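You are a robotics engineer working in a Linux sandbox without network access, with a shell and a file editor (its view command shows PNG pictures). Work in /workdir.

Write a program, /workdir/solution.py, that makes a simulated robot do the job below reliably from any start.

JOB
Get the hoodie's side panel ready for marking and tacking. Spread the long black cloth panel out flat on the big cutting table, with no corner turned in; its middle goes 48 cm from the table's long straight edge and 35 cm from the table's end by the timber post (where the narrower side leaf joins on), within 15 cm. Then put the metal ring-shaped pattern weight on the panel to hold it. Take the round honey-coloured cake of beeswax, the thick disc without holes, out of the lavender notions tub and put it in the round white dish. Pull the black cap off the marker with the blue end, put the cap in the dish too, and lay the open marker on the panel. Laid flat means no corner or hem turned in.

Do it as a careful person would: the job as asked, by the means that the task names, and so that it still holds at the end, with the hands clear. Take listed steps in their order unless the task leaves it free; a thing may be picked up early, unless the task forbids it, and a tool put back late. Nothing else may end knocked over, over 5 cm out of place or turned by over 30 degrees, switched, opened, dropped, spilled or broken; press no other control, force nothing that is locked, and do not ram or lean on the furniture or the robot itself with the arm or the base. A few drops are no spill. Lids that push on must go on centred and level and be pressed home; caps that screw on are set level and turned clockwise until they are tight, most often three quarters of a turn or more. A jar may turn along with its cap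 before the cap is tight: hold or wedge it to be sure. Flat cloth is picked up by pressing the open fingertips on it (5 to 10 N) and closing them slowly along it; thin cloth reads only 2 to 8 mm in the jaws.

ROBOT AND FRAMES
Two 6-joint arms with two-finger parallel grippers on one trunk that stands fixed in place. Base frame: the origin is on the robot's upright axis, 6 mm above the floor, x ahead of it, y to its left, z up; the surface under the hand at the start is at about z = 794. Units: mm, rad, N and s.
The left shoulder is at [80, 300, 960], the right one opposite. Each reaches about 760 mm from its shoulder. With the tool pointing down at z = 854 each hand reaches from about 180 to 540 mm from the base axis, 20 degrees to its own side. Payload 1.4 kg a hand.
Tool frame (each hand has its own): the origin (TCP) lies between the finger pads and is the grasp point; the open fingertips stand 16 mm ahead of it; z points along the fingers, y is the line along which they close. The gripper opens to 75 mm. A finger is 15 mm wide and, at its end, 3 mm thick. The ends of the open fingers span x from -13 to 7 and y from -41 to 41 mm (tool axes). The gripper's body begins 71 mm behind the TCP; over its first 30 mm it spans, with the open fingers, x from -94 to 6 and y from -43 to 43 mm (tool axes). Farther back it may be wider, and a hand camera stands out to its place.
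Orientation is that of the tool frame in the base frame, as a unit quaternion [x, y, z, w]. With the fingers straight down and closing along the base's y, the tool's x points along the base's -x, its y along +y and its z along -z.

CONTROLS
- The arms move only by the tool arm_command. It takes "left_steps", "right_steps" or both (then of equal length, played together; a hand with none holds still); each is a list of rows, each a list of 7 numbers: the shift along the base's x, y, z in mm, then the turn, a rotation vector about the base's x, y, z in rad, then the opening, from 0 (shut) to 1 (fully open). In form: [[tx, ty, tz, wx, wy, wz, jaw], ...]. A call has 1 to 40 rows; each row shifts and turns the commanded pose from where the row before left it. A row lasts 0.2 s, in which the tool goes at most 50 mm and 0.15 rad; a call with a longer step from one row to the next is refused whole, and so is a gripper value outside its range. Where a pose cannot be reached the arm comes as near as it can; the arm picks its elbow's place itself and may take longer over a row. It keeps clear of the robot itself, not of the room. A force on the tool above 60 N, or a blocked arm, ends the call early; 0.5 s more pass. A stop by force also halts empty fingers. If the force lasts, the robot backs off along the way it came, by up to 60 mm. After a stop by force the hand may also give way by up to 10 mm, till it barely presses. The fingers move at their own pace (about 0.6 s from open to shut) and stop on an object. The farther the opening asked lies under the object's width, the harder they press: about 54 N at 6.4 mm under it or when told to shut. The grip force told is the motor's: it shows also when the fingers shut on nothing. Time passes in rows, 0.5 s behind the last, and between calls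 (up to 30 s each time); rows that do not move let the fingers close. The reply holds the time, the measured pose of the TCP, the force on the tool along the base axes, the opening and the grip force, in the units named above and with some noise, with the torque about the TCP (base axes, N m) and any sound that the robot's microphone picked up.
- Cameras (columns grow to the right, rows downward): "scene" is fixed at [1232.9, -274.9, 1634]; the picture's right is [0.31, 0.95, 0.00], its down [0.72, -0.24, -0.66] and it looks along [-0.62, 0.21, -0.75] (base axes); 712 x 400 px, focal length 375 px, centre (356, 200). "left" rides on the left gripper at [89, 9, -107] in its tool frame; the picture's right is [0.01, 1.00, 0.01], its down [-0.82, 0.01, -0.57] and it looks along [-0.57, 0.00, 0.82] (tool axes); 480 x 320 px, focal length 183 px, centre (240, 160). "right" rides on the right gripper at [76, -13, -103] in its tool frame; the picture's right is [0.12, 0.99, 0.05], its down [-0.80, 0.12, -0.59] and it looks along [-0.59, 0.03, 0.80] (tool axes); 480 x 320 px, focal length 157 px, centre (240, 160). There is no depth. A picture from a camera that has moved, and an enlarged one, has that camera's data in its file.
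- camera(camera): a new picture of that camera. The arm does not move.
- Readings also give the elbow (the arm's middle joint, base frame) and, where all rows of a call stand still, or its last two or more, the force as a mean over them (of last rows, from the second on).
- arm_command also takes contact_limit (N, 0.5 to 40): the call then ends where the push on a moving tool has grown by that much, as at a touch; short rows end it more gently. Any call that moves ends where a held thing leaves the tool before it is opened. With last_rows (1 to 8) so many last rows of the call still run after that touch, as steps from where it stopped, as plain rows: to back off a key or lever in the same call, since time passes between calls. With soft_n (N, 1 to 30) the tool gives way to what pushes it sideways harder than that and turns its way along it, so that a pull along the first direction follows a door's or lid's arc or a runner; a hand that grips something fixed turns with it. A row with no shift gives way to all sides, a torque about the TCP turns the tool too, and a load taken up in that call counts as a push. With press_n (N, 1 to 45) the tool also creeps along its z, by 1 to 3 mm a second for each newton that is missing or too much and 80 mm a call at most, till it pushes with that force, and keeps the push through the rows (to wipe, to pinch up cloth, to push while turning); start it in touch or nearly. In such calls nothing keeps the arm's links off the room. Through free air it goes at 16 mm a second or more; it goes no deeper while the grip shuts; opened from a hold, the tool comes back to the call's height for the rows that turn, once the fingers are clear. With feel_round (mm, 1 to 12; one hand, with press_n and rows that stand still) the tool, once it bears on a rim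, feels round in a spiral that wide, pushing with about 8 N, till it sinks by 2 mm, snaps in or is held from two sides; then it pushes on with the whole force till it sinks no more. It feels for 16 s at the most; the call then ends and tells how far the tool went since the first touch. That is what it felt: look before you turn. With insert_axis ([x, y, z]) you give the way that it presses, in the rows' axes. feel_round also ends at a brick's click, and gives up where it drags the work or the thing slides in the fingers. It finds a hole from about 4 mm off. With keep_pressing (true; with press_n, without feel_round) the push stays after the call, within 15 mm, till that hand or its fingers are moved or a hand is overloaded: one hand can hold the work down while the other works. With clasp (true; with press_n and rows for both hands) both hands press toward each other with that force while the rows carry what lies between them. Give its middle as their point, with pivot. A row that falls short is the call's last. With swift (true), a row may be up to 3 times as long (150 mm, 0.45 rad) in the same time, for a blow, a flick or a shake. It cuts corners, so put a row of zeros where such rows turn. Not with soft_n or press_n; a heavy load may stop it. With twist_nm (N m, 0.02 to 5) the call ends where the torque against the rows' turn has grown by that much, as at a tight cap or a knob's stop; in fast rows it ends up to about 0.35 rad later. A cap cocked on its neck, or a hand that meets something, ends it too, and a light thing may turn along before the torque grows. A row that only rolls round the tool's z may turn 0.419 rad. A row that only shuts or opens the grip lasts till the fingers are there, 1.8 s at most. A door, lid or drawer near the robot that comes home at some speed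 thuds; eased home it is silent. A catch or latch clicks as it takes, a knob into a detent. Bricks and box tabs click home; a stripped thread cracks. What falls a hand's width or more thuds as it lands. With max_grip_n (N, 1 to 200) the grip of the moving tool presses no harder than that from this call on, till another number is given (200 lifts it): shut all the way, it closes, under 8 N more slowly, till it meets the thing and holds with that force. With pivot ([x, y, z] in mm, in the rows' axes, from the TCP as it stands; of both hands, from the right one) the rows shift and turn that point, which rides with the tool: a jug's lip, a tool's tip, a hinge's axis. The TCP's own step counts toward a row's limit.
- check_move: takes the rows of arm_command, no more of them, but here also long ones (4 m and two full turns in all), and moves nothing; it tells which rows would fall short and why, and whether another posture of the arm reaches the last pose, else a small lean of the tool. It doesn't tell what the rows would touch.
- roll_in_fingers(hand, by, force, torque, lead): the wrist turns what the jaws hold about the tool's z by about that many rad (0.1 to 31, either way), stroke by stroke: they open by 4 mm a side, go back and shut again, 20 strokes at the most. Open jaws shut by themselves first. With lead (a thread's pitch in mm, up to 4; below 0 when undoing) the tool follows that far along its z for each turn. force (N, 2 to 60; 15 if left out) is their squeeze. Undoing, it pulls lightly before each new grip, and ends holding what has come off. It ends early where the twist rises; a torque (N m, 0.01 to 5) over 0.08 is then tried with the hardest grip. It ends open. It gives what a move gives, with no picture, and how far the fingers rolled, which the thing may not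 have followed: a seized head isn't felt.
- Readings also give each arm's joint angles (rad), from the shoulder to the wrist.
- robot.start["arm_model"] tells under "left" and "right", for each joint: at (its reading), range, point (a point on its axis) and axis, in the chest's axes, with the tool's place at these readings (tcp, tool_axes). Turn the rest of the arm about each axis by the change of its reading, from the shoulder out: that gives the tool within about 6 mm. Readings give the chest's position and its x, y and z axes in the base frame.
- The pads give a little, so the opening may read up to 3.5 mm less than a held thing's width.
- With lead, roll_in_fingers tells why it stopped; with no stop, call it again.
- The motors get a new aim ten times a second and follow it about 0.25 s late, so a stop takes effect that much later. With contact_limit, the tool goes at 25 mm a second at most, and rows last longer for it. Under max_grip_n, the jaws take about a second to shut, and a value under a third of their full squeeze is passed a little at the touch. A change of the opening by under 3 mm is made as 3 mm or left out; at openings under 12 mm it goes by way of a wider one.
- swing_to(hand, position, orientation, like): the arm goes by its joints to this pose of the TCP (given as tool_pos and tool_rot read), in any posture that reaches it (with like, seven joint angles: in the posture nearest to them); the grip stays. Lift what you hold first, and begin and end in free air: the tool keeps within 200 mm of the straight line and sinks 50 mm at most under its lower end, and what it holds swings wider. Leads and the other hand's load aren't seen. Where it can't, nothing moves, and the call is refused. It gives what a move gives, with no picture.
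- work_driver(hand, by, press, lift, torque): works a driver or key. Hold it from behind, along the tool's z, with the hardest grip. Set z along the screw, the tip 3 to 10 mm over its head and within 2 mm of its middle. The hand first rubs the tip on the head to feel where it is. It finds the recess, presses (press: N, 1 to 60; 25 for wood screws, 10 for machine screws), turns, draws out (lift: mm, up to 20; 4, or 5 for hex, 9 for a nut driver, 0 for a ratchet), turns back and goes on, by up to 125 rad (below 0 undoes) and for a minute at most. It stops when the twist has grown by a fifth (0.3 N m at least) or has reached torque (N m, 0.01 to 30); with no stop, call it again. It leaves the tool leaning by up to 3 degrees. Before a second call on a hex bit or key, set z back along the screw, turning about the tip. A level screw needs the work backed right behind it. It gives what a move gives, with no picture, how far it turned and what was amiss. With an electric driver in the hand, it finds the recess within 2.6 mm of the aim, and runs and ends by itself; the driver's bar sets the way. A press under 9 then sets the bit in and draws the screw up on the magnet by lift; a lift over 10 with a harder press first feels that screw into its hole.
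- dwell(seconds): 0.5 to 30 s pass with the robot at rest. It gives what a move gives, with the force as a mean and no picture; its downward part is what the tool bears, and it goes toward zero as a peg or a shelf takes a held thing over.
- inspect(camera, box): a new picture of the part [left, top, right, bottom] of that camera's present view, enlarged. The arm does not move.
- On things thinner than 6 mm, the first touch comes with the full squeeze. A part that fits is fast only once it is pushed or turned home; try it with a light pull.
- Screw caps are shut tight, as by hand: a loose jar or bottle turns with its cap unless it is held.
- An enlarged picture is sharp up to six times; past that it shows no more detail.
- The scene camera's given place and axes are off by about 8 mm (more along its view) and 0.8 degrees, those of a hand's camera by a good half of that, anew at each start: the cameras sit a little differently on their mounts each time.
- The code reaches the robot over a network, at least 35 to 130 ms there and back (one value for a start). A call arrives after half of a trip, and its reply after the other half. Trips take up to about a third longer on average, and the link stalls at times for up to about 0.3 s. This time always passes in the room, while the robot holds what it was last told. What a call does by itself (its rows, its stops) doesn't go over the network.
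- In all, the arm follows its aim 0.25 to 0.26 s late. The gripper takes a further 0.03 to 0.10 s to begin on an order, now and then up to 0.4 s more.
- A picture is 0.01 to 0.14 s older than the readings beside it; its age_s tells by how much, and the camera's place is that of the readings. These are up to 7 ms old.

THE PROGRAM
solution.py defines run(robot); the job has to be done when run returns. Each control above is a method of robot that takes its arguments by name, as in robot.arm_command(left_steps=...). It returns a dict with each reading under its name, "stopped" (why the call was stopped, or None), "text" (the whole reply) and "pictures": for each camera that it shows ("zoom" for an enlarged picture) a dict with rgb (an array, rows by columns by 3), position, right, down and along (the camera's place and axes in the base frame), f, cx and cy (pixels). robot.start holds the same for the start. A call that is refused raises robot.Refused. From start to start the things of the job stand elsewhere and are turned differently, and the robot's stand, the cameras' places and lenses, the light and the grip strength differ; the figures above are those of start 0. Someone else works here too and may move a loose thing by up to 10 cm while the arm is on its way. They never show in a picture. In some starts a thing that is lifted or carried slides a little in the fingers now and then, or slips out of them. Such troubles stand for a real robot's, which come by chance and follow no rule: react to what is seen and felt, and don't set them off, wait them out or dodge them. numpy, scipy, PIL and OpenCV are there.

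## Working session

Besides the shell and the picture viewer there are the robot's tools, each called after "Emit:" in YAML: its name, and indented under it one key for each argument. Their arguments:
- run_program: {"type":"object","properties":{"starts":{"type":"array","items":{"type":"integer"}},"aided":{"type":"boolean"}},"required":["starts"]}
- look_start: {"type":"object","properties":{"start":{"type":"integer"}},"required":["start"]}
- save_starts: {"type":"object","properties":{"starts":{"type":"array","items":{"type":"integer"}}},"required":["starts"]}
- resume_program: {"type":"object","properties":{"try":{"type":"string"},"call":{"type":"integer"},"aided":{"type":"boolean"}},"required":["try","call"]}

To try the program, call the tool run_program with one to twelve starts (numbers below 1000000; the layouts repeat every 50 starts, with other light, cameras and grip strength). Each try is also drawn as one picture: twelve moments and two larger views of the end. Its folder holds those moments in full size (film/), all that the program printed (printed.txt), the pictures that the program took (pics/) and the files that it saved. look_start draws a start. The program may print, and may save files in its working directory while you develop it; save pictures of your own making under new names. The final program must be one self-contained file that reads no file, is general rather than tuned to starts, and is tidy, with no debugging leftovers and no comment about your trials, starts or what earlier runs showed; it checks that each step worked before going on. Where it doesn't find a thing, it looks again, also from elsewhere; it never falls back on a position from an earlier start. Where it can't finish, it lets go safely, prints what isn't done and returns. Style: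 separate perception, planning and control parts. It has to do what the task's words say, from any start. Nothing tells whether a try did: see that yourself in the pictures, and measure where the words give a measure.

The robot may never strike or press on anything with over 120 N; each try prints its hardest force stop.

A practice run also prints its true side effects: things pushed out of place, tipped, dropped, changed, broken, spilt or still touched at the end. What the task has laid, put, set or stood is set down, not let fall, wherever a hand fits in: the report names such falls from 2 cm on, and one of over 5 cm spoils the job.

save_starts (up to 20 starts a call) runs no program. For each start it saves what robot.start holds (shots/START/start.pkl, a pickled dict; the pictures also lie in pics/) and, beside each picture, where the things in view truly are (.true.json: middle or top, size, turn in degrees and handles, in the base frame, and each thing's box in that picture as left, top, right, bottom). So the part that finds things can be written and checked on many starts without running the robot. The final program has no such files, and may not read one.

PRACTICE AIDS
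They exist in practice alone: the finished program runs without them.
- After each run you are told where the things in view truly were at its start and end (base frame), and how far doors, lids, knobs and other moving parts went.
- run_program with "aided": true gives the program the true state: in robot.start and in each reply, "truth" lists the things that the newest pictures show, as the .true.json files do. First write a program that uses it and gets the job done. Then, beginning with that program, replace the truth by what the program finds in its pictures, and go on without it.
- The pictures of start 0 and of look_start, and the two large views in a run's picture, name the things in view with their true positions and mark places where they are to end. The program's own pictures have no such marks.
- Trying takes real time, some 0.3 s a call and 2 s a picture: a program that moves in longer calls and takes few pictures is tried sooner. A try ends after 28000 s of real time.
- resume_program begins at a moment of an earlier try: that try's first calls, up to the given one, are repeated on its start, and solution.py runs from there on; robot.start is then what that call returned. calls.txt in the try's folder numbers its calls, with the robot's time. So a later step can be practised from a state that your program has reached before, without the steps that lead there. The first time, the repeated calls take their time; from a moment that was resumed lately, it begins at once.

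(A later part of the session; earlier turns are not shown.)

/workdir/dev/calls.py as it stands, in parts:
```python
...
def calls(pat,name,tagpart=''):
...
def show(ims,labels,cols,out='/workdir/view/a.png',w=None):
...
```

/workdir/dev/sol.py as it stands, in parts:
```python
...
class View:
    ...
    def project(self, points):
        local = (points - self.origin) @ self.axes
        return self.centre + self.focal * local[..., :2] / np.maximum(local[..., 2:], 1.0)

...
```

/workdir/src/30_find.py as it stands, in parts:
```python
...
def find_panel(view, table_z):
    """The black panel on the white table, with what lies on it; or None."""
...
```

Emit:
run_program:
  starts: [183,184,185,186,187,188,189,233,212,33,12,30]
  aided: true

```text
start 183: the program ran to its end; ended at 496 s after 373 calls; force stops 0; side effects: none; picture: runs/033_start183/film.png
truly, at the start (base frame, mm): black side panel middle [484.0, -440.0, 796.0], its own corners [[317.0, -374.0, 796.0], [312.0, -486.0, 796.0], [649.0, -498.0, 796.0], [654.0, -386.0, 796.0]], 100% lying open; left end of the cutting table top [732.0, -202.0, 795.0], turned -91.0 degrees; pattern weight middle [327.0, -147.0, 799.0], turned -121.0 degrees; cake of beeswax middle [484.0, 52.0, 807.0], turned 27.0 degrees; sorting dish top [435.0, -106.0, 802.0], turned -76.0 degrees; fabric marker middle [332.0, -305.0, 802.0], turned -99.0 degrees; spool of thread middle [400.0, 262.0, 824.0], turned -82.0 degrees; spool of thread middle [345.0, 206.0, 824.0], turned -82.0 degrees; spool of thread middle [393.0, 221.0, 824.0], turned -82.0 degrees; thread cone middle [454.0, 240.0, 844.0], turned -82.0 degrees; thread cone middle [375.0, 157.0, 844.0], turned -82.0 degrees;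 marker cap middle [278.0, -295.0, 802.0], turned -99.0 degrees; spool of thread middle [455.0, 287.0, 824.0], turned -82.0 degrees; sorting dish middle [435.0, -106.0, 813.0], turned -76.0 degrees; spare button middle [322.0, 127.0, 800.0], turned -82.0 degrees; card of bias binding middle [441.0, 164.0, 804.0], turned -74.0 degrees
truly, at the end (base frame, mm): black side panel middle [634.0, -251.0, 796.0], its own corners [[457.0, -282.0, 796.0], [511.0, -380.0, 796.0], [805.0, -214.0, 796.0], [751.0, -117.0, 796.0]], 100% lying open; left end of the cutting table top [732.0, -202.0, 795.0], turned -91.0 degrees; pattern weight middle [656.0, -230.0, 801.0], turned -154.0 degrees; cake of beeswax middle [447.0, -104.0, 810.0], turned 77.0 degrees; sorting dish top [446.0, -104.0, 802.0], turned -75.0 degrees; fabric marker middle [551.0, -292.0, 805.0], turned -33.0 degrees; spool of thread middle [400.0, 262.0, 824.0], turned -81.0 degrees; spool of thread middle [455.0, 287.0, 824.0], turned -81.0 degrees; spool of thread middle [346.0, 206.0, 824.0], turned -81.0 degrees; spool of thread middle [393.0, 221.0, 824.0], turned -81.0 degrees; thread cone middle [454.0, 239.0, 844.0], turned -81.0 degrees; thread cone middle [375.0, 157.0, 844.0], turned -81.0 degrees; reel of ribbon middle [514.0, 276.0, 806.0], turned -81.0 degrees; spare button middle [322.0, 127.0, 800.0], turned -81.0 degrees; card of bias binding middle [441.0, 164.0, 804.0], turned -73.0 degrees; thimble middle [361.0, 106.0, 809.0], turned -81.0 degrees
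truly, parts that move: top left chest drawer slides from 0 (shut) to 323 (open) mm: 0 at the start, 0 to 0 on the way, 0 at the end
spreading the panel: not right yet
spreading the panel: not right yet
putting the cap in the dish: the cap is nowhere to be seen
putting the cap in the dish: the cap is nowhere to be seen
putting the cap in the dish: the cap is nowhere to be seen
putting the cap in the dish: the cap is nowhere to be seen
putting the cap in the dish: the cap is nowhere to be seen
Not done: putting the cap in the dish

start 184: the program ran to its end; ended at 287 s after 210 calls; force stops 0; side effects: none; picture: runs/033_start184/film.png
truly, at the start (base frame, mm): black side panel middle [407.0, -544.0, 797.0], its own corners [[247.0, -464.0, 796.0], [231.0, -575.0, 796.0], [566.0, -618.0, 796.0], [581.0, -507.0, 796.0]], 100% lying open; left end of the cutting table top [677.0, -331.0, 795.0], turned -96.0 degrees; pattern weight middle [420.0, -349.0, 799.0], turned -113.0 degrees; cake of beeswax middle [458.0, -44.0, 807.0], turned 22.0 degrees; sorting dish top [407.0, -203.0, 802.0], turned -98.0 degrees; fabric marker middle [273.0, -397.0, 803.0], turned -110.0 degrees; marker cap middle [222.0, -377.0, 803.0], turned -110.0 degrees; spool of thread middle [407.0, 177.0, 824.0], turned -90.0 degrees; sorting dish middle [407.0, -203.0, 813.0], turned -98.0 degrees; spool of thread middle [345.0, 130.0, 824.0], turned -90.0 degrees; spool of thread middle [394.0, 138.0, 824.0], turned -90.0 degrees; spool of thread middle [465.0, 193.0, 824.0], turned -90.0 degrees; thread cone middle [457.0, 146.0, 844.0], turned -90.0 degrees; thread cone middle [367.0, 77.0, 844.0], turned -90.0 degrees; spare button middle [310.0,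 55.0, 801.0], turned -90.0 degrees; reel of ribbon middle [522.0, 173.0, 806.0], turned -90.0 degrees
truly, at the end (base frame, mm): black side panel middle [636.0, -389.0, 797.0], its own corners [[458.0, -397.0, 796.0], [499.0, -501.0, 796.0], [811.0, -373.0, 796.0], [768.0, -270.0, 796.0]], 100% lying open; left end of the cutting table top [677.0, -331.0, 795.0], turned -96.0 degrees; pattern weight middle [655.0, -384.0, 802.0], turned -113.0 degrees; cake of beeswax middle [418.0, -214.0, 810.0], turned 9.0 degrees; sorting dish top [411.0, -204.0, 802.0], turned -97.0 degrees; fabric marker middle [561.0, -425.0, 805.0], turned -39.0 degrees; spool of thread middle [407.0, 177.0, 824.0], turned -90.0 degrees; spool of thread middle [465.0, 194.0, 824.0], turned -90.0 degrees; spool of thread middle [345.0, 130.0, 824.0], turned -90.0 degrees; spool of thread middle [394.0, 138.0, 824.0], turned -90.0 degrees; thread cone middle [457.0, 147.0, 844.0], turned -90.0 degrees; thread cone middle [367.0, 77.0, 844.0], turned -90.0 degrees; reel of ribbon middle [522.0, 174.0, 806.0], turned -90.0 degrees

start 185: the program ran to its end; ended at 331 s after 233 calls; force stops 0; side effects: none; picture: runs/033_start185/film.png
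truly, at the start (base frame, mm): black side panel middle [463.0, -350.0, 806.0], its own corners [[304.0, -267.0, 806.0], [287.0, -377.0, 806.0], [621.0, -425.0, 806.0], [638.0, -315.0, 806.0]], 100% lying open; left end of the cutting table top [736.0, -139.0, 804.0], turned -97.0 degrees; pattern weight middle [391.0, -135.0, 808.0], turned 163.0 degrees; cake of beeswax middle [492.0, 141.0, 816.0], turned 143.0 degrees; sorting dish top [471.0, -19.0, 811.0], turned -100.0 degrees; fabric marker middle [335.0, -197.0, 812.0], turned -100.0 degrees; thread cone middle [436.0, 282.0, 853.0], turned -106.0 degrees; spool of thread middle [429.0, 339.0, 833.0], turned -106.0 degrees; spare button middle [375.0, 276.0, 810.0], turned -106.0 degrees; thimble middle [402.0, 242.0, 819.0], turned -106.0 degrees; spare button middle [371.0, 243.0, 810.0], turned -76.0 degrees; spool of thread middle [479.0, 333.0, 833.0], turned -106.0 degrees; card of bias binding middle [499.0, 261.0, 814.0], turned -98.0 degrees; spool of thread middle [502.0, 367.0, 833.0], turned -106.0 degrees; ribbed plastic tag middle [427.0, 193.0, 810.0], turned -131.0 degrees; thread cone middle [542.0, 325.0, 853.0], turned -106.0 degrees
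truly, at the end (base frame, mm): black side panel middle [671.0, -174.0, 806.0], its own corners [[492.0, -182.0, 806.0], [533.0, -287.0, 806.0], [845.0, -158.0, 806.0], [803.0, -55.0, 806.0]], 100% lying open; left end of the cutting table top [736.0, -139.0, 804.0], turned -97.0 degrees; pattern weight middle [663.0, -177.0, 811.0], turned 108.0 degrees; cake of beeswax middle [473.0, -9.0, 819.0], turned 144.0 degrees; sorting dish top [470.0, -2.0, 811.0], turned -98.0 degrees; fabric marker middle [573.0, -209.0, 815.0], turned -28.0 degrees; spool of thread middle [429.0, 339.0, 833.0], turned -106.0 degrees; thread cone middle [436.0, 282.0, 853.0], turned -106.0 degrees; spool of thread middle [479.0, 333.0, 833.0], turned -106.0 degrees; spool of thread middle [502.0, 367.0, 833.0], turned -106.0 degrees; thimble middle [402.0, 242.0, 819.0], turned -106.0 degrees; thread cone middle [542.0, 325.0, 853.0], turned -106.0 degrees; spool of thread middle [562.0, 368.0, 833.0], turned -106.0 degrees; card of bias binding middle [499.0, 261.0, 814.0], turned -98.0 degrees; ribbed plastic tag middle [425.0, 194.0, 810.0], turned -130.0 degrees; notions tub middle [534.0, 242.0, 830.0], turned -106.0 degrees

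start 186: the program ran to its end; ended at 315 s after 229 calls; force stops 0; side effects: none; picture: runs/033_start186/film.png
truly, at the start (base frame, mm): black side panel middle [522.0, -501.0, 808.0], its own corners [[355.0, -436.0, 808.0], [350.0, -548.0, 808.0], [687.0, -559.0, 808.0], [692.0, -447.0, 808.0]], 100% lying open; left end of the cutting table top [770.0, -262.0, 806.0], turned -90.0 degrees; pattern weight middle [356.0, -203.0, 810.0], turned 107.0 degrees; cake of beeswax middle [481.0, 1.0, 818.0], turned -83.0 degrees; sorting dish top [476.0, -157.0, 813.0], turned -101.0 degrees; fabric marker middle [360.0, -367.0, 814.0], turned -81.0 degrees; spare button middle [363.0, 107.0, 811.0], turned -78.0 degrees; marker cap middle [305.0, -374.0, 814.0], turned -81.0 degrees; thimble middle [394.0, 104.0, 821.0], turned -108.0 degrees; spare button middle [369.0, 140.0, 812.0], turned -108.0 degrees; thread cone middle [430.0, 143.0, 855.0], turned -108.0 degrees; ribbed plastic tag middle [417.0, 55.0, 812.0], turned -133.0 degrees; big purple bead middle [436.0, 5.0, 819.0], turned -108.0 degrees; spool of thread middle [425.0, 200.0, 835.0], turned -108.0 degrees; sorting dish middle [476.0, -157.0, 824.0], turned -101.0 degrees; chalk pencil middle [448.0, -18.0, 816.0], turned 75.0 degrees
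truly, at the end (base frame, mm): black side panel middle [667.0, -277.0, 808.0], its own corners [[491.0, -259.0, 808.0], [516.0, -368.0, 808.0], [840.0, -289.0, 808.0], [814.0, -180.0, 808.0]], 100% lying open; left end of the cutting table top [770.0, -262.0, 806.0], turned -90.0 degrees; pattern weight middle [679.0, -280.0, 813.0], turned 90.0 degrees; cake of beeswax middle [493.0, -164.0, 821.0], turned -71.0 degrees; sorting dish top [484.0, -156.0, 813.0], turned -100.0 degrees; fabric marker middle [604.0, -300.0, 817.0], turned -45.0 degrees; spool of thread middle [427.0, 201.0, 835.0], turned -107.0 degrees; spool of thread middle [500.0, 227.0, 835.0], turned -107.0 degrees; spool of thread middle [476.0, 193.0, 835.0], turned -107.0 degrees; thread cone middle [433.0, 143.0, 855.0], turned -107.0 degrees; spool of thread middle [560.0, 226.0, 835.0], turned -107.0 degrees; thread cone middle [539.0, 183.0, 855.0], turned -107.0 degrees; thimble middle [398.0, 102.0, 821.0], turned -107.0 degrees
truly, parts that move: top left chest drawer slides from 0 (shut) to 323 (open) mm: 0 at the start, 0 to 0 on the way, 0 at the end

start 187: the program ran to its end; ended at 309 s after 205 calls; force stops 0; side effects: none; picture: runs/033_start187/film.png
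truly, at the start (base frame, mm): black side panel middle [427.0, -436.0, 797.0], its own corners [[264.0, -361.0, 797.0], [252.0, -472.0, 797.0], [588.0, -503.0, 797.0], [600.0, -392.0, 797.0]], 100% lying open; left end of the cutting table top [689.0, -212.0, 796.0], turned -94.0 degrees; pattern weight middle [434.0, -231.0, 799.0], turned -121.0 degrees; cake of beeswax middle [416.0, 68.0, 807.0], turned 60.0 degrees; sorting dish top [413.0, -90.0, 802.0], turned -113.0 degrees; fabric marker middle [285.0, -307.0, 803.0], turned -99.0 degrees; big purple bead middle [371.0, 73.0, 808.0], turned -108.0 degrees; ribbed plastic tag middle [353.0, 122.0, 801.0], turned -133.0 degrees; thimble middle [331.0, 172.0, 810.0], turned -108.0 degrees; spare button middle [300.0, 175.0, 801.0], turned -78.0 degrees; chalk pencil middle [383.0, 49.0, 805.0], turned 74.0 degrees; marker cap middle [232.0, -297.0, 803.0], turned -99.0 degrees; thread cone middle [367.0, 211.0, 844.0], turned -108.0 degrees; purple bead middle [409.0, 101.0, 805.0], turned -108.0 degrees; sorting dish middle [413.0, -90.0, 814.0], turned -113.0 degrees; spare button middle [306.0, 208.0, 801.0], turned -108.0 degrees
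truly, at the end (base frame, mm): black side panel middle [634.0, -284.0, 797.0], its own corners [[455.0, -298.0, 797.0], [500.0, -401.0, 797.0], [807.0, -262.0, 797.0], [761.0, -160.0, 797.0]], 100% lying open; left end of the cutting table top [689.0, -212.0, 796.0], turned -94.0 degrees; pattern weight middle [665.0, -277.0, 802.0], turned -119.0 degrees; cake of beeswax middle [430.0, -93.0, 814.0], turned 93.0 degrees; sorting dish top [416.0, -79.0, 802.0], turned -113.0 degrees; fabric marker middle [582.0, -314.0, 806.0], turned -37.0 degrees; spool of thread middle [363.0, 268.0, 824.0], turned -108.0 degrees; spool of thread middle [436.0, 293.0, 824.0], turned -108.0 degrees; spool of thread middle [412.0, 260.0, 824.0], turned -108.0 degrees; thread cone middle [367.0, 211.0, 844.0], turned -108.0 degrees; spool of thread middle [497.0, 291.0, 824.0], turned -108.0 degrees; thread cone middle [474.0, 249.0, 844.0], turned -108.0 degrees; thimble middle [331.0, 172.0, 810.0], turned -108.0 degrees; card of bias binding middle [428.0, 187.0, 805.0], turned -100.0 degrees; reel of ribbon middle [544.0, 254.0, 806.0], turned -108.0 degrees; ribbed plastic tag middle [353.0, 122.0, 801.0], turned -133.0 degrees

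start 188: the program ran to its end; ended at 329 s after 232 calls; force stops 0; side effects: none; picture: runs/033_start188/film.png
truly, at the start (base frame, mm): black side panel middle [515.0, -409.0, 802.0], its own corners [[343.0, -360.0, 802.0], [348.0, -471.0, 802.0], [684.0, -453.0, 802.0], [680.0, -341.0, 802.0]], 100% lying open; left end of the cutting table top [741.0, -150.0, 800.0], turned -85.0 degrees; pattern weight middle [323.0, -143.0, 804.0], turned 48.0 degrees; cake of beeswax middle [460.0, 78.0, 812.0], turned 59.0 degrees; sorting dish top [439.0, -71.0, 807.0], turned -81.0 degrees; fabric marker middle [341.0, -285.0, 808.0], turned -84.0 degrees; spool of thread middle [323.0, 234.0, 829.0], turned -82.0 degrees; spool of thread middle [378.0, 289.0, 829.0], turned -82.0 degrees; spool of thread middle [371.0, 249.0, 829.0], turned -82.0 degrees; thread cone middle [352.0, 184.0, 849.0], turned -82.0 degrees; marker cap middle [287.0, -290.0, 808.0], turned -84.0 degrees; thread cone middle [432.0, 266.0, 849.0], turned -82.0 degrees; spool of thread middle [433.0, 314.0, 829.0], turned -82.0 degrees; spare button middle [299.0, 155.0, 806.0], turned -82.0 degrees; card of bias binding middle [418.0, 191.0, 809.0], turned -74.0 degrees; thimble middle [337.0, 134.0, 814.0], turned -82.0 degrees
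truly, at the end (base frame, mm): black side panel middle [648.0, -161.0, 802.0], its own corners [[471.0, -186.0, 802.0], [521.0, -286.0, 802.0], [820.0, -129.0, 802.0], [768.0, -30.0, 802.0]], 100% lying open; left end of the cutting table top [741.0, -150.0, 800.0], turned -85.0 degrees; pattern weight middle [660.0, -159.0, 807.0], turned 20.0 degrees; cake of beeswax middle [442.0, -66.0, 815.0], turned 54.0 degrees; sorting dish top [438.0, -59.0, 807.0], turned -80.0 degrees; fabric marker middle [570.0, -204.0, 810.0], turned -27.0 degrees; spool of thread middle [378.0, 289.0, 829.0], turned -82.0 degrees; spool of thread middle [433.0, 314.0, 829.0], turned -82.0 degrees; spool of thread middle [324.0, 233.0, 829.0], turned -82.0 degrees; spool of thread middle [371.0, 248.0, 829.0], turned -82.0 degrees; thread cone middle [432.0, 266.0, 849.0], turned -82.0 degrees; thread cone middle [353.0, 184.0, 849.0], turned -82.0 degrees; reel of ribbon middle [493.0, 302.0, 811.0], turned -82.0 degrees; card of bias binding middle [419.0, 190.0, 809.0], turned -74.0 degrees; thimble middle [338.0, 134.0, 814.0], turned -82.0 degrees; notions tub middle [459.0, 187.0, 826.0], turned -82.0 degrees
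truly, parts that move: top left chest drawer slides from 0 (shut) to 323 (open) mm: 0 at the start, 0 to 0 on the way, 0 at the end

start 189: the program ran to its end; ended at 290 s after 210 calls; force stops 0; side effects: none; picture: runs/033_start189/film.png
truly, at the start (base frame, mm): black side panel middle [437.0, -513.0, 794.0], its own corners [[277.0, -432.0, 794.0], [262.0, -543.0, 794.0], [596.0, -587.0, 794.0], [612.0, -476.0, 794.0]], 100% lying open; left end of the cutting table top [708.0, -300.0, 792.0], turned -96.0 degrees; pattern weight middle [400.0, -295.0, 796.0], turned 171.0 degrees; cake of beeswax middle [477.0, -26.0, 804.0], turned 30.0 degrees; sorting dish top [425.0, -165.0, 799.0], turned -82.0 degrees; fabric marker middle [291.0, -373.0, 800.0], turned -98.0 degrees; sorting dish middle [425.0, -165.0, 811.0], turned -82.0 degrees; spool of thread middle [377.0, 155.0, 821.0], turned -94.0 degrees; spool of thread middle [442.0, 197.0, 821.0], turned -94.0 degrees; marker cap middle [237.0, -364.0, 800.0], turned -98.0 degrees; spool of thread middle [426.0, 159.0, 821.0], turned -94.0 degrees; thread cone middle [395.0, 101.0, 841.0], turned -94.0 degrees; thread cone middle [490.0, 163.0, 841.0], turned -94.0 degrees; spool of thread middle [501.0, 210.0, 821.0], turned -94.0 degrees; spare button middle [336.0, 83.0, 798.0], turned -94.0 degrees; big purple bead middle [432.0, -32.0, 805.0], turned -94.0 degrees
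truly, at the end (base frame, mm): black side panel middle [649.0, -301.0, 794.0], its own corners [[470.0, -311.0, 794.0], [512.0, -415.0, 794.0], [823.0, -285.0, 794.0], [780.0, -182.0, 794.0]], 100% lying open; left end of the cutting table top [708.0, -300.0, 792.0], turned -96.0 degrees; pattern weight middle [664.0, -292.0, 799.0], turned 142.0 degrees; cake of beeswax middle [433.0, -162.0, 807.0], turned 32.0 degrees; sorting dish top [423.0, -170.0, 799.0], turned -79.0 degrees; fabric marker middle [554.0, -336.0, 803.0], turned -36.0 degrees; spool of thread middle [377.0, 155.0, 821.0], turned -94.0 degrees; spool of thread middle [426.0, 159.0, 821.0], turned -94.0 degrees; spool of thread middle [501.0, 210.0, 821.0], turned -94.0 degrees; thread cone middle [490.0, 164.0, 841.0], turned -94.0 degrees; thread cone middle [395.0, 101.0, 841.0], turned -94.0 degrees
truly, parts that move: top left chest drawer slides from 0 (shut) to 323 (open) mm: 0 at the start, 0 to 0 on the way, 0 at the end

start 233: the program ran to its end; ended at 293 s after 205 calls; force stops 0; side effects: none; picture: runs/033_start233/film.png
truly, at the start (base frame, mm): black side panel middle [484.0, -440.0, 796.0], its own corners [[317.0, -374.0, 796.0], [312.0, -486.0, 796.0], [648.0, -498.0, 796.0], [654.0, -387.0, 796.0]], 100% lying open; left end of the cutting table top [732.0, -202.0, 795.0], turned -91.0 degrees; pattern weight middle [327.0, -147.0, 799.0], turned -121.0 degrees; cake of beeswax middle [484.0, 52.0, 807.0], turned 26.0 degrees; sorting dish top [435.0, -106.0, 802.0], turned -76.0 degrees; fabric marker middle [332.0, -305.0, 802.0], turned -99.0 degrees; spool of thread middle [345.0, 206.0, 824.0], turned -82.0 degrees; spool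 of thread middle [400.0, 262.0, 824.0], turned -82.0 degrees; spool of thread middle [393.0, 221.0, 824.0], turned -82.0 degrees; thread cone middle [375.0, 157.0, 844.0], turned -82.0 degrees; thread cone middle [454.0, 239.0, 844.0], turned -82.0 degrees; spool of thread middle [455.0, 287.0, 824.0], turned -82.0 degrees; marker cap middle [278.0, -295.0, 802.0], turned -99.0 degrees; sorting dish middle [435.0, -106.0, 813.0], turned -76.0 degrees; spare button middle [322.0, 127.0, 800.0], turned -82.0 degrees; card of bias binding middle [441.0, 164.0, 804.0], turned -74.0 degrees
truly, at the end (base frame, mm): black side panel middle [638.0, -197.0, 796.0], its own corners [[474.0, -269.0, 796.0], [550.0, -351.0, 796.0], [795.0, -121.0, 796.0], [719.0, -39.0, 796.0]], 100% lying open; left end of the cutting table top [732.0, -202.0, 795.0], turned -91.0 degrees; pattern weight middle [667.0, -162.0, 801.0], turned -140.0 degrees; cake of beeswax middle [450.0, -110.0, 810.0], turned 44.0 degrees; sorting dish top [438.0, -104.0, 802.0], turned -76.0 degrees; fabric marker middle [584.0, -230.0, 805.0], turned -29.0 degrees; spool of thread middle [400.0, 262.0, 824.0], turned -81.0 degrees; spool of thread middle [393.0, 221.0, 824.0], turned -81.0 degrees; thread cone middle [454.0, 240.0, 844.0], turned -81.0 degrees; thread cone middle [376.0, 157.0, 844.0], turned -81.0 degrees; reel of ribbon middle [514.0, 276.0, 806.0], turned -81.0 degrees; card of bias binding middle [441.0, 164.0, 804.0], turned -73.0 degrees; thimble middle [361.0, 106.0, 809.0], turned -81.0 degrees; notions tub middle [481.0, 161.0, 821.0], turned -81.0 degrees; card of bias binding middle [527.0, 196.0, 804.0], turned 3.0 degrees; reel of ribbon middle [576.0, 250.0, 809.0], turned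 -81.0 degrees
truly, parts that move: top left chest drawer slides from 0 (shut) to 323 (open) mm: 0 at the start, 0 to 0 on the way, 0 at the end

start 212: the program ran to its end; ended at 296 s after 214 calls; force stops 0; side effects: none; picture: runs/033_start212/film.png
truly, at the start (base frame, mm): black side panel middle [486.0, -465.0, 796.0], its own corners [[321.0, -396.0, 796.0], [313.0, -507.0, 796.0], [650.0, -527.0, 796.0], [658.0, -415.0, 796.0]], 100% lying open; left end of the cutting table top [740.0, -232.0, 795.0], turned -92.0 degrees; pattern weight middle [453.0, -258.0, 799.0], turned -57.0 degrees; cake of beeswax middle [466.0, 32.0, 807.0], turned 51.0 degrees; sorting dish top [455.0, -119.0, 802.0], turned -73.0 degrees; fabric marker middle [341.0, -322.0, 803.0], turned -96.0 degrees; spool of thread middle [384.0, 222.0, 824.0], turned -100.0 degrees; marker cap middle [287.0, -315.0, 802.0], turned -96.0 degrees; thread cone middle [396.0, 166.0, 844.0], turned -100.0 degrees; spool of thread middle [434.0, 221.0, 824.0], turned -100.0 degrees; spool of thread middle [453.0, 258.0, 824.0], turned -100.0 degrees; spare button middle [336.0, 155.0, 800.0], turned -100.0 degrees; thread cone middle [497.0, 219.0, 844.0], turned -100.0 degrees; thimble middle [366.0, 123.0, 809.0], turned -100.0 degrees; spare button middle [335.0, 121.0, 800.0], turned -70.0 degrees; spool of thread middle [513.0, 264.0, 824.0], turned -100.0 degrees
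truly, at the end (base frame, mm): black side panel middle [634.0, -247.0, 796.0], its own corners [[460.0, -285.0, 796.0], [516.0, -381.0, 796.0], [803.0, -205.0, 796.0], [745.0, -109.0, 796.0]], 100% lying open; left end of the cutting table top [740.0, -232.0, 795.0], turned -92.0 degrees; pattern weight middle [650.0, -242.0, 802.0], turned -56.0 degrees; cake of beeswax middle [472.0, -124.0, 813.0], turned 57.0 degrees; sorting dish top [456.0, -132.0, 802.0], turned -77.0 degrees; fabric marker middle [576.0, -292.0, 805.0], turned -26.0 degrees; spool of thread middle [388.0, 225.0, 824.0], turned -100.0 degrees; spool of thread middle [438.0, 225.0, 824.0], turned -100.0 degrees; thread cone middle [401.0, 169.0, 844.0], turned -100.0 degrees; spool of thread middle [517.0, 268.0, 824.0], turned -100.0 degrees; thread cone middle [501.0, 223.0, 844.0], turned -100.0 degrees; thimble middle [371.0, 125.0, 809.0], turned -100.0 degrees; card of bias binding middle [465.0, 155.0, 804.0], turned -92.0 degrees; reel of ribbon middle [570.0, 238.0, 806.0], turned -100.0 degrees

start 33: the program ran to its end; ended at 294 s after 210 calls; force stops 0; side effects: none; picture: runs/033_start33/film.png
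truly, at the start (base frame, mm): black side panel middle [484.0, -440.0, 796.0], its own corners [[317.0, -374.0, 796.0], [312.0, -486.0, 796.0], [648.0, -498.0, 796.0], [654.0, -387.0, 796.0]], 100% lying open; left end of the cutting table top [732.0, -202.0, 795.0], turned -91.0 degrees; pattern weight middle [327.0, -147.0, 799.0], turned -121.0 degrees; cake of beeswax middle [484.0, 52.0, 807.0], turned 26.0 degrees; sorting dish top [435.0, -106.0, 802.0], turned -76.0 degrees; fabric marker middle [332.0, -305.0, 802.0], turned -99.0 degrees; spool of thread middle [400.0, 262.0, 824.0], turned -82.0 degrees; spool of thread middle [345.0, 206.0, 824.0], turned -82.0 degrees; spool of thread middle [393.0, 221.0, 824.0], turned -82.0 degrees; thread cone middle [454.0, 239.0, 844.0], turned -82.0 degrees; thread cone middle [375.0, 157.0, 844.0], turned -82.0 degrees; spool of thread middle [455.0, 287.0, 824.0], turned -82.0 degrees; marker cap middle [278.0, -295.0, 802.0], turned -99.0 degrees; sorting dish middle [435.0, -106.0, 813.0], turned -76.0 degrees; spare button middle [322.0, 127.0, 800.0], turned -82.0 degrees; card of bias binding middle [441.0, 164.0, 804.0], turned -74.0 degrees
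truly, at the end (base frame, mm): black side panel middle [643.0, -255.0, 796.0], its own corners [[465.0, -282.0, 796.0], [517.0, -381.0, 796.0], [815.0, -223.0, 796.0], [763.0, -124.0, 796.0]], 100% lying open; left end of the cutting table top [732.0, -202.0, 795.0], turned -91.0 degrees; pattern weight middle [675.0, -230.0, 801.0], turned -147.0 degrees; cake of beeswax middle [471.0, -109.0, 813.0], turned 19.0 degrees; sorting dish top [451.0, -100.0, 802.0], turned -71.0 degrees; fabric marker middle [583.0, -276.0, 805.0], turned -35.0 degrees; spool of thread middle [402.0, 264.0, 824.0], turned -81.0 degrees; spool of thread middle [457.0, 290.0, 824.0], turned -81.0 degrees; spool of thread middle [348.0, 208.0, 824.0], turned -81.0 degrees; spool of thread middle [395.0, 223.0, 824.0], turned -81.0 degrees; thread cone middle [456.0, 242.0, 844.0], turned -81.0 degrees; thread cone middle [378.0, 159.0, 844.0], turned -81.0 degrees; reel of ribbon middle [516.0, 279.0, 806.0], turned -81.0 degrees; spare button middle [325.0, 128.0, 800.0], turned -81.0 degrees; card of bias binding middle [444.0, 166.0, 804.0], turned -73.0 degrees; thimble middle [364.0, 108.0, 809.0], turned -81.0 degrees
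truly, parts that move: top left chest drawer slides from 0 (shut) to 323 (open) mm: 0 at the start, 0 to 0 on the way, 0 at the end

start 12: the program ran to its end; ended at 285 s after 206 calls; force stops 0; side effects: none; picture: runs/033_start12/film.png
truly, at the start (base frame, mm): black side panel middle [486.0, -465.0, 796.0], its own corners [[321.0, -396.0, 796.0], [313.0, -507.0, 796.0], [650.0, -527.0, 796.0], [658.0, -415.0, 796.0]], 100% lying open; left end of the cutting table top [740.0, -232.0, 795.0], turned -92.0 degrees; pattern weight middle [453.0, -258.0, 799.0], turned -57.0 degrees; cake of beeswax middle [466.0, 32.0, 807.0], turned 51.0 degrees; sorting dish top [455.0, -119.0, 802.0], turned -73.0 degrees; fabric marker middle [341.0, -322.0, 803.0], turned -96.0 degrees; spool of thread middle [384.0, 222.0, 824.0], turned -100.0 degrees; marker cap middle [287.0, -315.0, 802.0], turned -96.0 degrees; thread cone middle [396.0, 166.0, 844.0], turned -100.0 degrees; spool of thread middle [434.0, 221.0, 824.0], turned -100.0 degrees; spool of thread middle [453.0, 258.0, 824.0], turned -100.0 degrees; spare button middle [336.0, 155.0, 800.0], turned -100.0 degrees; thread cone middle [497.0, 219.0, 844.0], turned -100.0 degrees; thimble middle [366.0, 123.0, 809.0], turned -100.0 degrees; spare button middle [335.0, 121.0, 800.0], turned -70.0 degrees; spool of thread middle [513.0, 264.0, 824.0], turned -100.0 degrees
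truly, at the end (base frame, mm): black side panel middle [644.0, -229.0, 796.0], its own corners [[472.0, -271.0, 796.0], [532.0, -366.0, 796.0], [812.0, -180.0, 796.0], [750.0, -86.0, 796.0]], 100% lying open; left end of the cutting table top [740.0, -232.0, 795.0], turned -92.0 degrees; pattern weight middle [656.0, -216.0, 802.0], turned -54.0 degrees; cake of beeswax middle [458.0, -111.0, 810.0], turned 102.0 degrees; sorting dish top [454.0, -122.0, 802.0], turned -72.0 degrees; fabric marker middle [560.0, -279.0, 805.0], turned -21.0 degrees; spool of thread middle [384.0, 222.0, 824.0], turned -100.0 degrees; spool of thread middle [453.0, 258.0, 824.0], turned -100.0 degrees; spool of thread middle [434.0, 221.0, 824.0], turned -100.0 degrees; thread cone middle [396.0, 166.0, 844.0], turned -100.0 degrees; spool of thread middle [514.0, 264.0, 824.0], turned -100.0 degrees; thread cone middle [497.0, 219.0, 844.0], turned -100.0 degrees; card of bias binding middle [461.0, 152.0, 804.0], turned -92.0 degrees; reel of ribbon middle [566.0, 234.0, 806.0], turned -100.0 degrees

start 30: the program ran to its end; ended at 701 s after 492 calls; force stops 0; side effects: none; picture: runs/033_start30/film.png
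truly, at the start (base frame, mm): black side panel middle [507.0, -452.0, 797.0], its own corners [[341.0, -385.0, 797.0], [335.0, -497.0, 797.0], [672.0, -512.0, 797.0], [678.0, -401.0, 797.0]], 100% lying open; left end of the cutting table top [759.0, -217.0, 795.0], turned -91.0 degrees; pattern weight middle [321.0, -233.0, 799.0], turned -63.0 degrees; cake of beeswax middle [495.0, 20.0, 807.0], turned 101.0 degrees; sorting dish top [483.0, -125.0, 802.0], turned -98.0 degrees; fabric marker middle [348.0, -325.0, 803.0], turned -93.0 degrees; spool of thread middle [398.0, 203.0, 824.0], turned -95.0 degrees; thread cone middle [415.0, 148.0, 844.0], turned -95.0 degrees; spool of thread middle [465.0, 244.0, 824.0], turned -95.0 degrees; spool of thread middle [448.0, 207.0, 824.0], turned -95.0 degrees; marker cap middle [293.0, -321.0, 803.0], turned -93.0 degrees; spare button middle [356.0, 132.0, 801.0], turned -95.0 degrees; thread cone middle [512.0, 210.0, 844.0], turned -95.0 degrees; sorting dish middle [483.0, -125.0, 813.0], turned -98.0 degrees; spool of thread middle [524.0, 256.0, 824.0], turned -95.0 degrees; thimble middle [389.0, 103.0, 810.0], turned -95.0 degrees
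truly, at the end (base frame, mm): black side panel middle [678.0, -247.0, 797.0], its own corners [[502.0, -270.0, 797.0], [551.0, -371.0, 797.0], [849.0, -216.0, 797.0], [798.0, -116.0, 797.0]], 100% lying open; left end of the cutting table top [759.0, -217.0, 795.0], turned -91.0 degrees; pattern weight middle [681.0, -253.0, 802.0], turned -59.0 degrees; cake of beeswax middle [489.0, -131.0, 810.0], turned 149.0 degrees; sorting dish top [498.0, -122.0, 802.0], turned -98.0 degrees; fabric marker middle [590.0, -296.0, 806.0], turned -32.0 degrees; spool of thread middle [399.0, 203.0, 824.0], turned -95.0 degrees; spool of thread middle [465.0, 244.0, 824.0], turned -95.0 degrees; spool of thread middle [448.0, 207.0, 824.0], turned -95.0 degrees; thread cone middle [415.0, 148.0, 844.0], turned -95.0 degrees; thread cone middle [512.0, 210.0, 844.0], turned -95.0 degrees; spare button middle [357.0, 132.0, 801.0], turned -95.0 degrees
truly, parts that move: top left chest drawer slides from 0 (shut) to 323 (open) mm: 0 at the start, 0 to 0 on the way, 0 at the end
spreading the panel: not right yet
spreading the panel: not right yet
spreading the panel: not right yet
spreading the panel: not right yet
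spreading the panel: not right yet
Not done: spreading the panel
```

```bash
cd /workdir; grep -n "flat \|in dish" runs/033_start183/trace.txt | cut -c1-200; echo; grep -n "flat \|find_panel" runs/033_start30/trace.txt | cut -c1-200 | head -40; cd dev; cat > t_30.py <<'E'
from calls import *
ims=[];ls=[]
C=list(calls('033*t30','find_panel'))
for n,v,a,T,(tag,r) in [C[2],C[-1]]:
    im=v.rgb.copy(); p=find_panel(v,*a); cv2.polylines(im,[v.project(p.outline).round().astype(np.int32)],True,(255,0,0),1)
    ims.append(im);ls.append(n+' '+tag[:20])
C=list(calls('033*183','find_in_dish'))
for n,v,a,T,(tag,r) in C[:2]:
    ims.append(v.rgb);ls.append(n+' '+tag[:20])
show(ims,ls,2,w=640)
E
python3 t_30.py
```

```text
41:[43] flat 8.803353834567133 1.0210444271239283 miss 97.0930561379183 goal [ 729.3 -208.9  794. ]
58:[59] flat 8.772015339833501 1.0234940429796235 miss 99.38886056689518 goal [ 729.3 -208.9  794. ]
76:[76] flat 8.231164551555366 1.022157888876517 miss 100.16505344683088 goal [ 729.3 -208.9  794. ]
79:[77] flat 8.217239633192435 1.0223805812270348 miss 100.17378765330038 goal [ 729.3 -208.9  794. ]
81:[78] flat 8.209356049317307 1.0223805812270348 miss 100.19270232238014 goal [ 729.3 -208.9  794. ]
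99:[95] flat 8.756971700095391 1.021267119474446 miss 101.88472375264176 goal [ 729.3 -208.9  794. ]
118:[113] flat 8.87275578341928 1.0219351965259993 miss 106.29373215694399 goal [ 729.3 -208.9  794. ]
121:[114] flat 8.87275578341928 1.0219351965259993 miss 106.29373215694399 goal [ 729.3 -208.9  794. ]
123:[115] flat 8.869705480499078 1.0216011580002227 miss 106.29163636458671 goal [ 729.3 -208.9  794. ]
141:[132] flat 7.832167365313126 1.0223805812270348 miss 107.79201108457549 goal [ 729.3 -208.9  794. ]
143:[133] flat 7.818361752054329 1.0224919274022937 miss 107.81072780080689 goal [ 729.3 -208.9  794. ]
245:[227] in dish beeswax [  2.4  -5.7 -18. ]
391:[367] flat 8.16792630815894 1.0172586571651263 miss 107.81548308202893 goal [ 729.3 -208.9  794. ]
396:[371] in dish beeswax [  3.    1.4 -18. ]

6:[7] find_panel (array([ 518.1, -463. ,  795. ]), -4, 338, 36556)
20:[22] find_panel (array([ 504. , -460.1,  795. ]), -4, 338, 36520)
21:[23] find_panel (array([ 504. , -460.1,  795. ]), -4, 338, 36516)
25:[27] find_panel (array([ 504. , -460.1,  795. ]), -4, 338, 36520)
40:[43] find_panel (array([ 647.6, -275.8,  803.2]), 28, 336, 35624)
41:[43] flat 9.81024499205148 0.9754654983570646 miss 115.44460433082378 goal [ 757.4 -239.9  794. ]
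59:[61] find_panel (array([ 629.2, -280.5,  801.8]), 25, 336, 35620)
60:[61] flat 9.041661326818371 0.975355969331873 miss 134.45860521027492 goal [ 757.4 -239.9  794. ]
77:[78] find_panel (array([ 610.9, -285.5,  801.3]), 24, 336, 35688)
81:[82] find_panel (array([ 611. , -285.4,  801.3]), 23, 336, 35660)
98:[99] find_panel (array([ 674. , -253.6,  802.2]), 23, 336, 35672)
99:[100] find_panel (array([ 674. , -253.6,  802.2]), 23, 336, 35676)
100:[100] flat 8.63123683954882 0.9768893756845564 miss 84.51088410469269 goal [ 757.4 -239.9  794. ]
102:[101] find_panel (array([ 674. , -253.6,  802.2]), 23, 336, 35680)
103:[101] flat 8.645700531866282 0.976998904709748 miss 84.48913361182319 goal [ 757.4 -239.9  794. ]
104:[102] find_panel (array([ 674. , -253.6,  802.2]), 23, 336, 35680)
105:[102] flat 8.640970545135701 0.976998904709748 miss 84.50538060911477 goal [ 757.4 -239.9  794. ]
121:[118] find_panel (array([ 658.8, -258.4,  802.2]), 21, 336, 35704)
122:[118] flat 9.23891545097149 0.9776560788608981 miss 100.25748342540052 goal [ 757.4 -239.9  794. ]
139:[135] find_panel (array([ 640.5, -262.7,  801.6]), 19, 336, 35616)
143:[139] find_panel (array([ 640.5, -262.7,  801.6]), 19, 336, 35620)
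159:[155] find_panel (array([ 674.2, -254. ,  802.9]), 19, 336, 35656)
160:[156] find_panel (array([ 674.2, -254. ,  802.9]), 19, 336, 35656)
161:[156] flat 8.832595118219388 0.9763417305585981 miss 84.31781121590278 goal [ 757.4 -239.9  794. ]
163:[157] find_panel (array([ 674.2, -254. ,  802.9]), 19, 336, 35652)
164:[157] flat 8.83796796312231 0.9762322015334064 miss 84.31230245478096 goal [ 757.4 -239.9  794. ]
165:[158] find_panel (array([ 674.2, -254. ,  802.9]), 19, 336, 35648)
166:[158] flat 8.857595681388716 0.9761226725082147 miss 84.27986963221477 goal [ 757.4 -239.9  794. ]
183:[175] find_panel (array([ 653.1, -258.4,  802. ]), 17, 336, 35648)
184:[175] flat 10.010518419758796 0.9761226725082147 miss 105.90869927240593 goal [ 757.4 -239.9  794. ]
201:[192] find_panel (array([ 633.5, -262.4,  801.8]), 15, 336, 35656)
205:[196] find_panel (array([ 633.5, -262.4,  801.8]), 15, 336, 35656)
222:[213] find_panel (array([ 672.3, -252.3,  803. ]), 16, 336, 35592)
223:[214] find_panel (array([ 672.3, -252.3,  803. ]), 16, 336, 35588)
224:[214] flat 9.188097356777007 0.9744797371303395 miss 85.90492759077657 goal [ 757.4 -239.9  794. ]
226:[215] find_panel (array([ 672.3, -252.3,  803. ]), 16, 336, 35592)
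227:[215] flat 9.182266887307378 0.9745892661555312 miss 85.89657384513937 goal [ 757.4 -239.9  794. ]
228:[216] find_panel (array([ 672.3, -252.3,  803. ]), 16, 336, 35596)
229:[216] flat 9.1818111379514 0.9746987951807229 miss 85.89705256480488 goal [ 757.4 -239.9  794. ]
246:[233] find_panel (array([ 649.3, -255.1,  801.7]), 14, 336, 35640)
```

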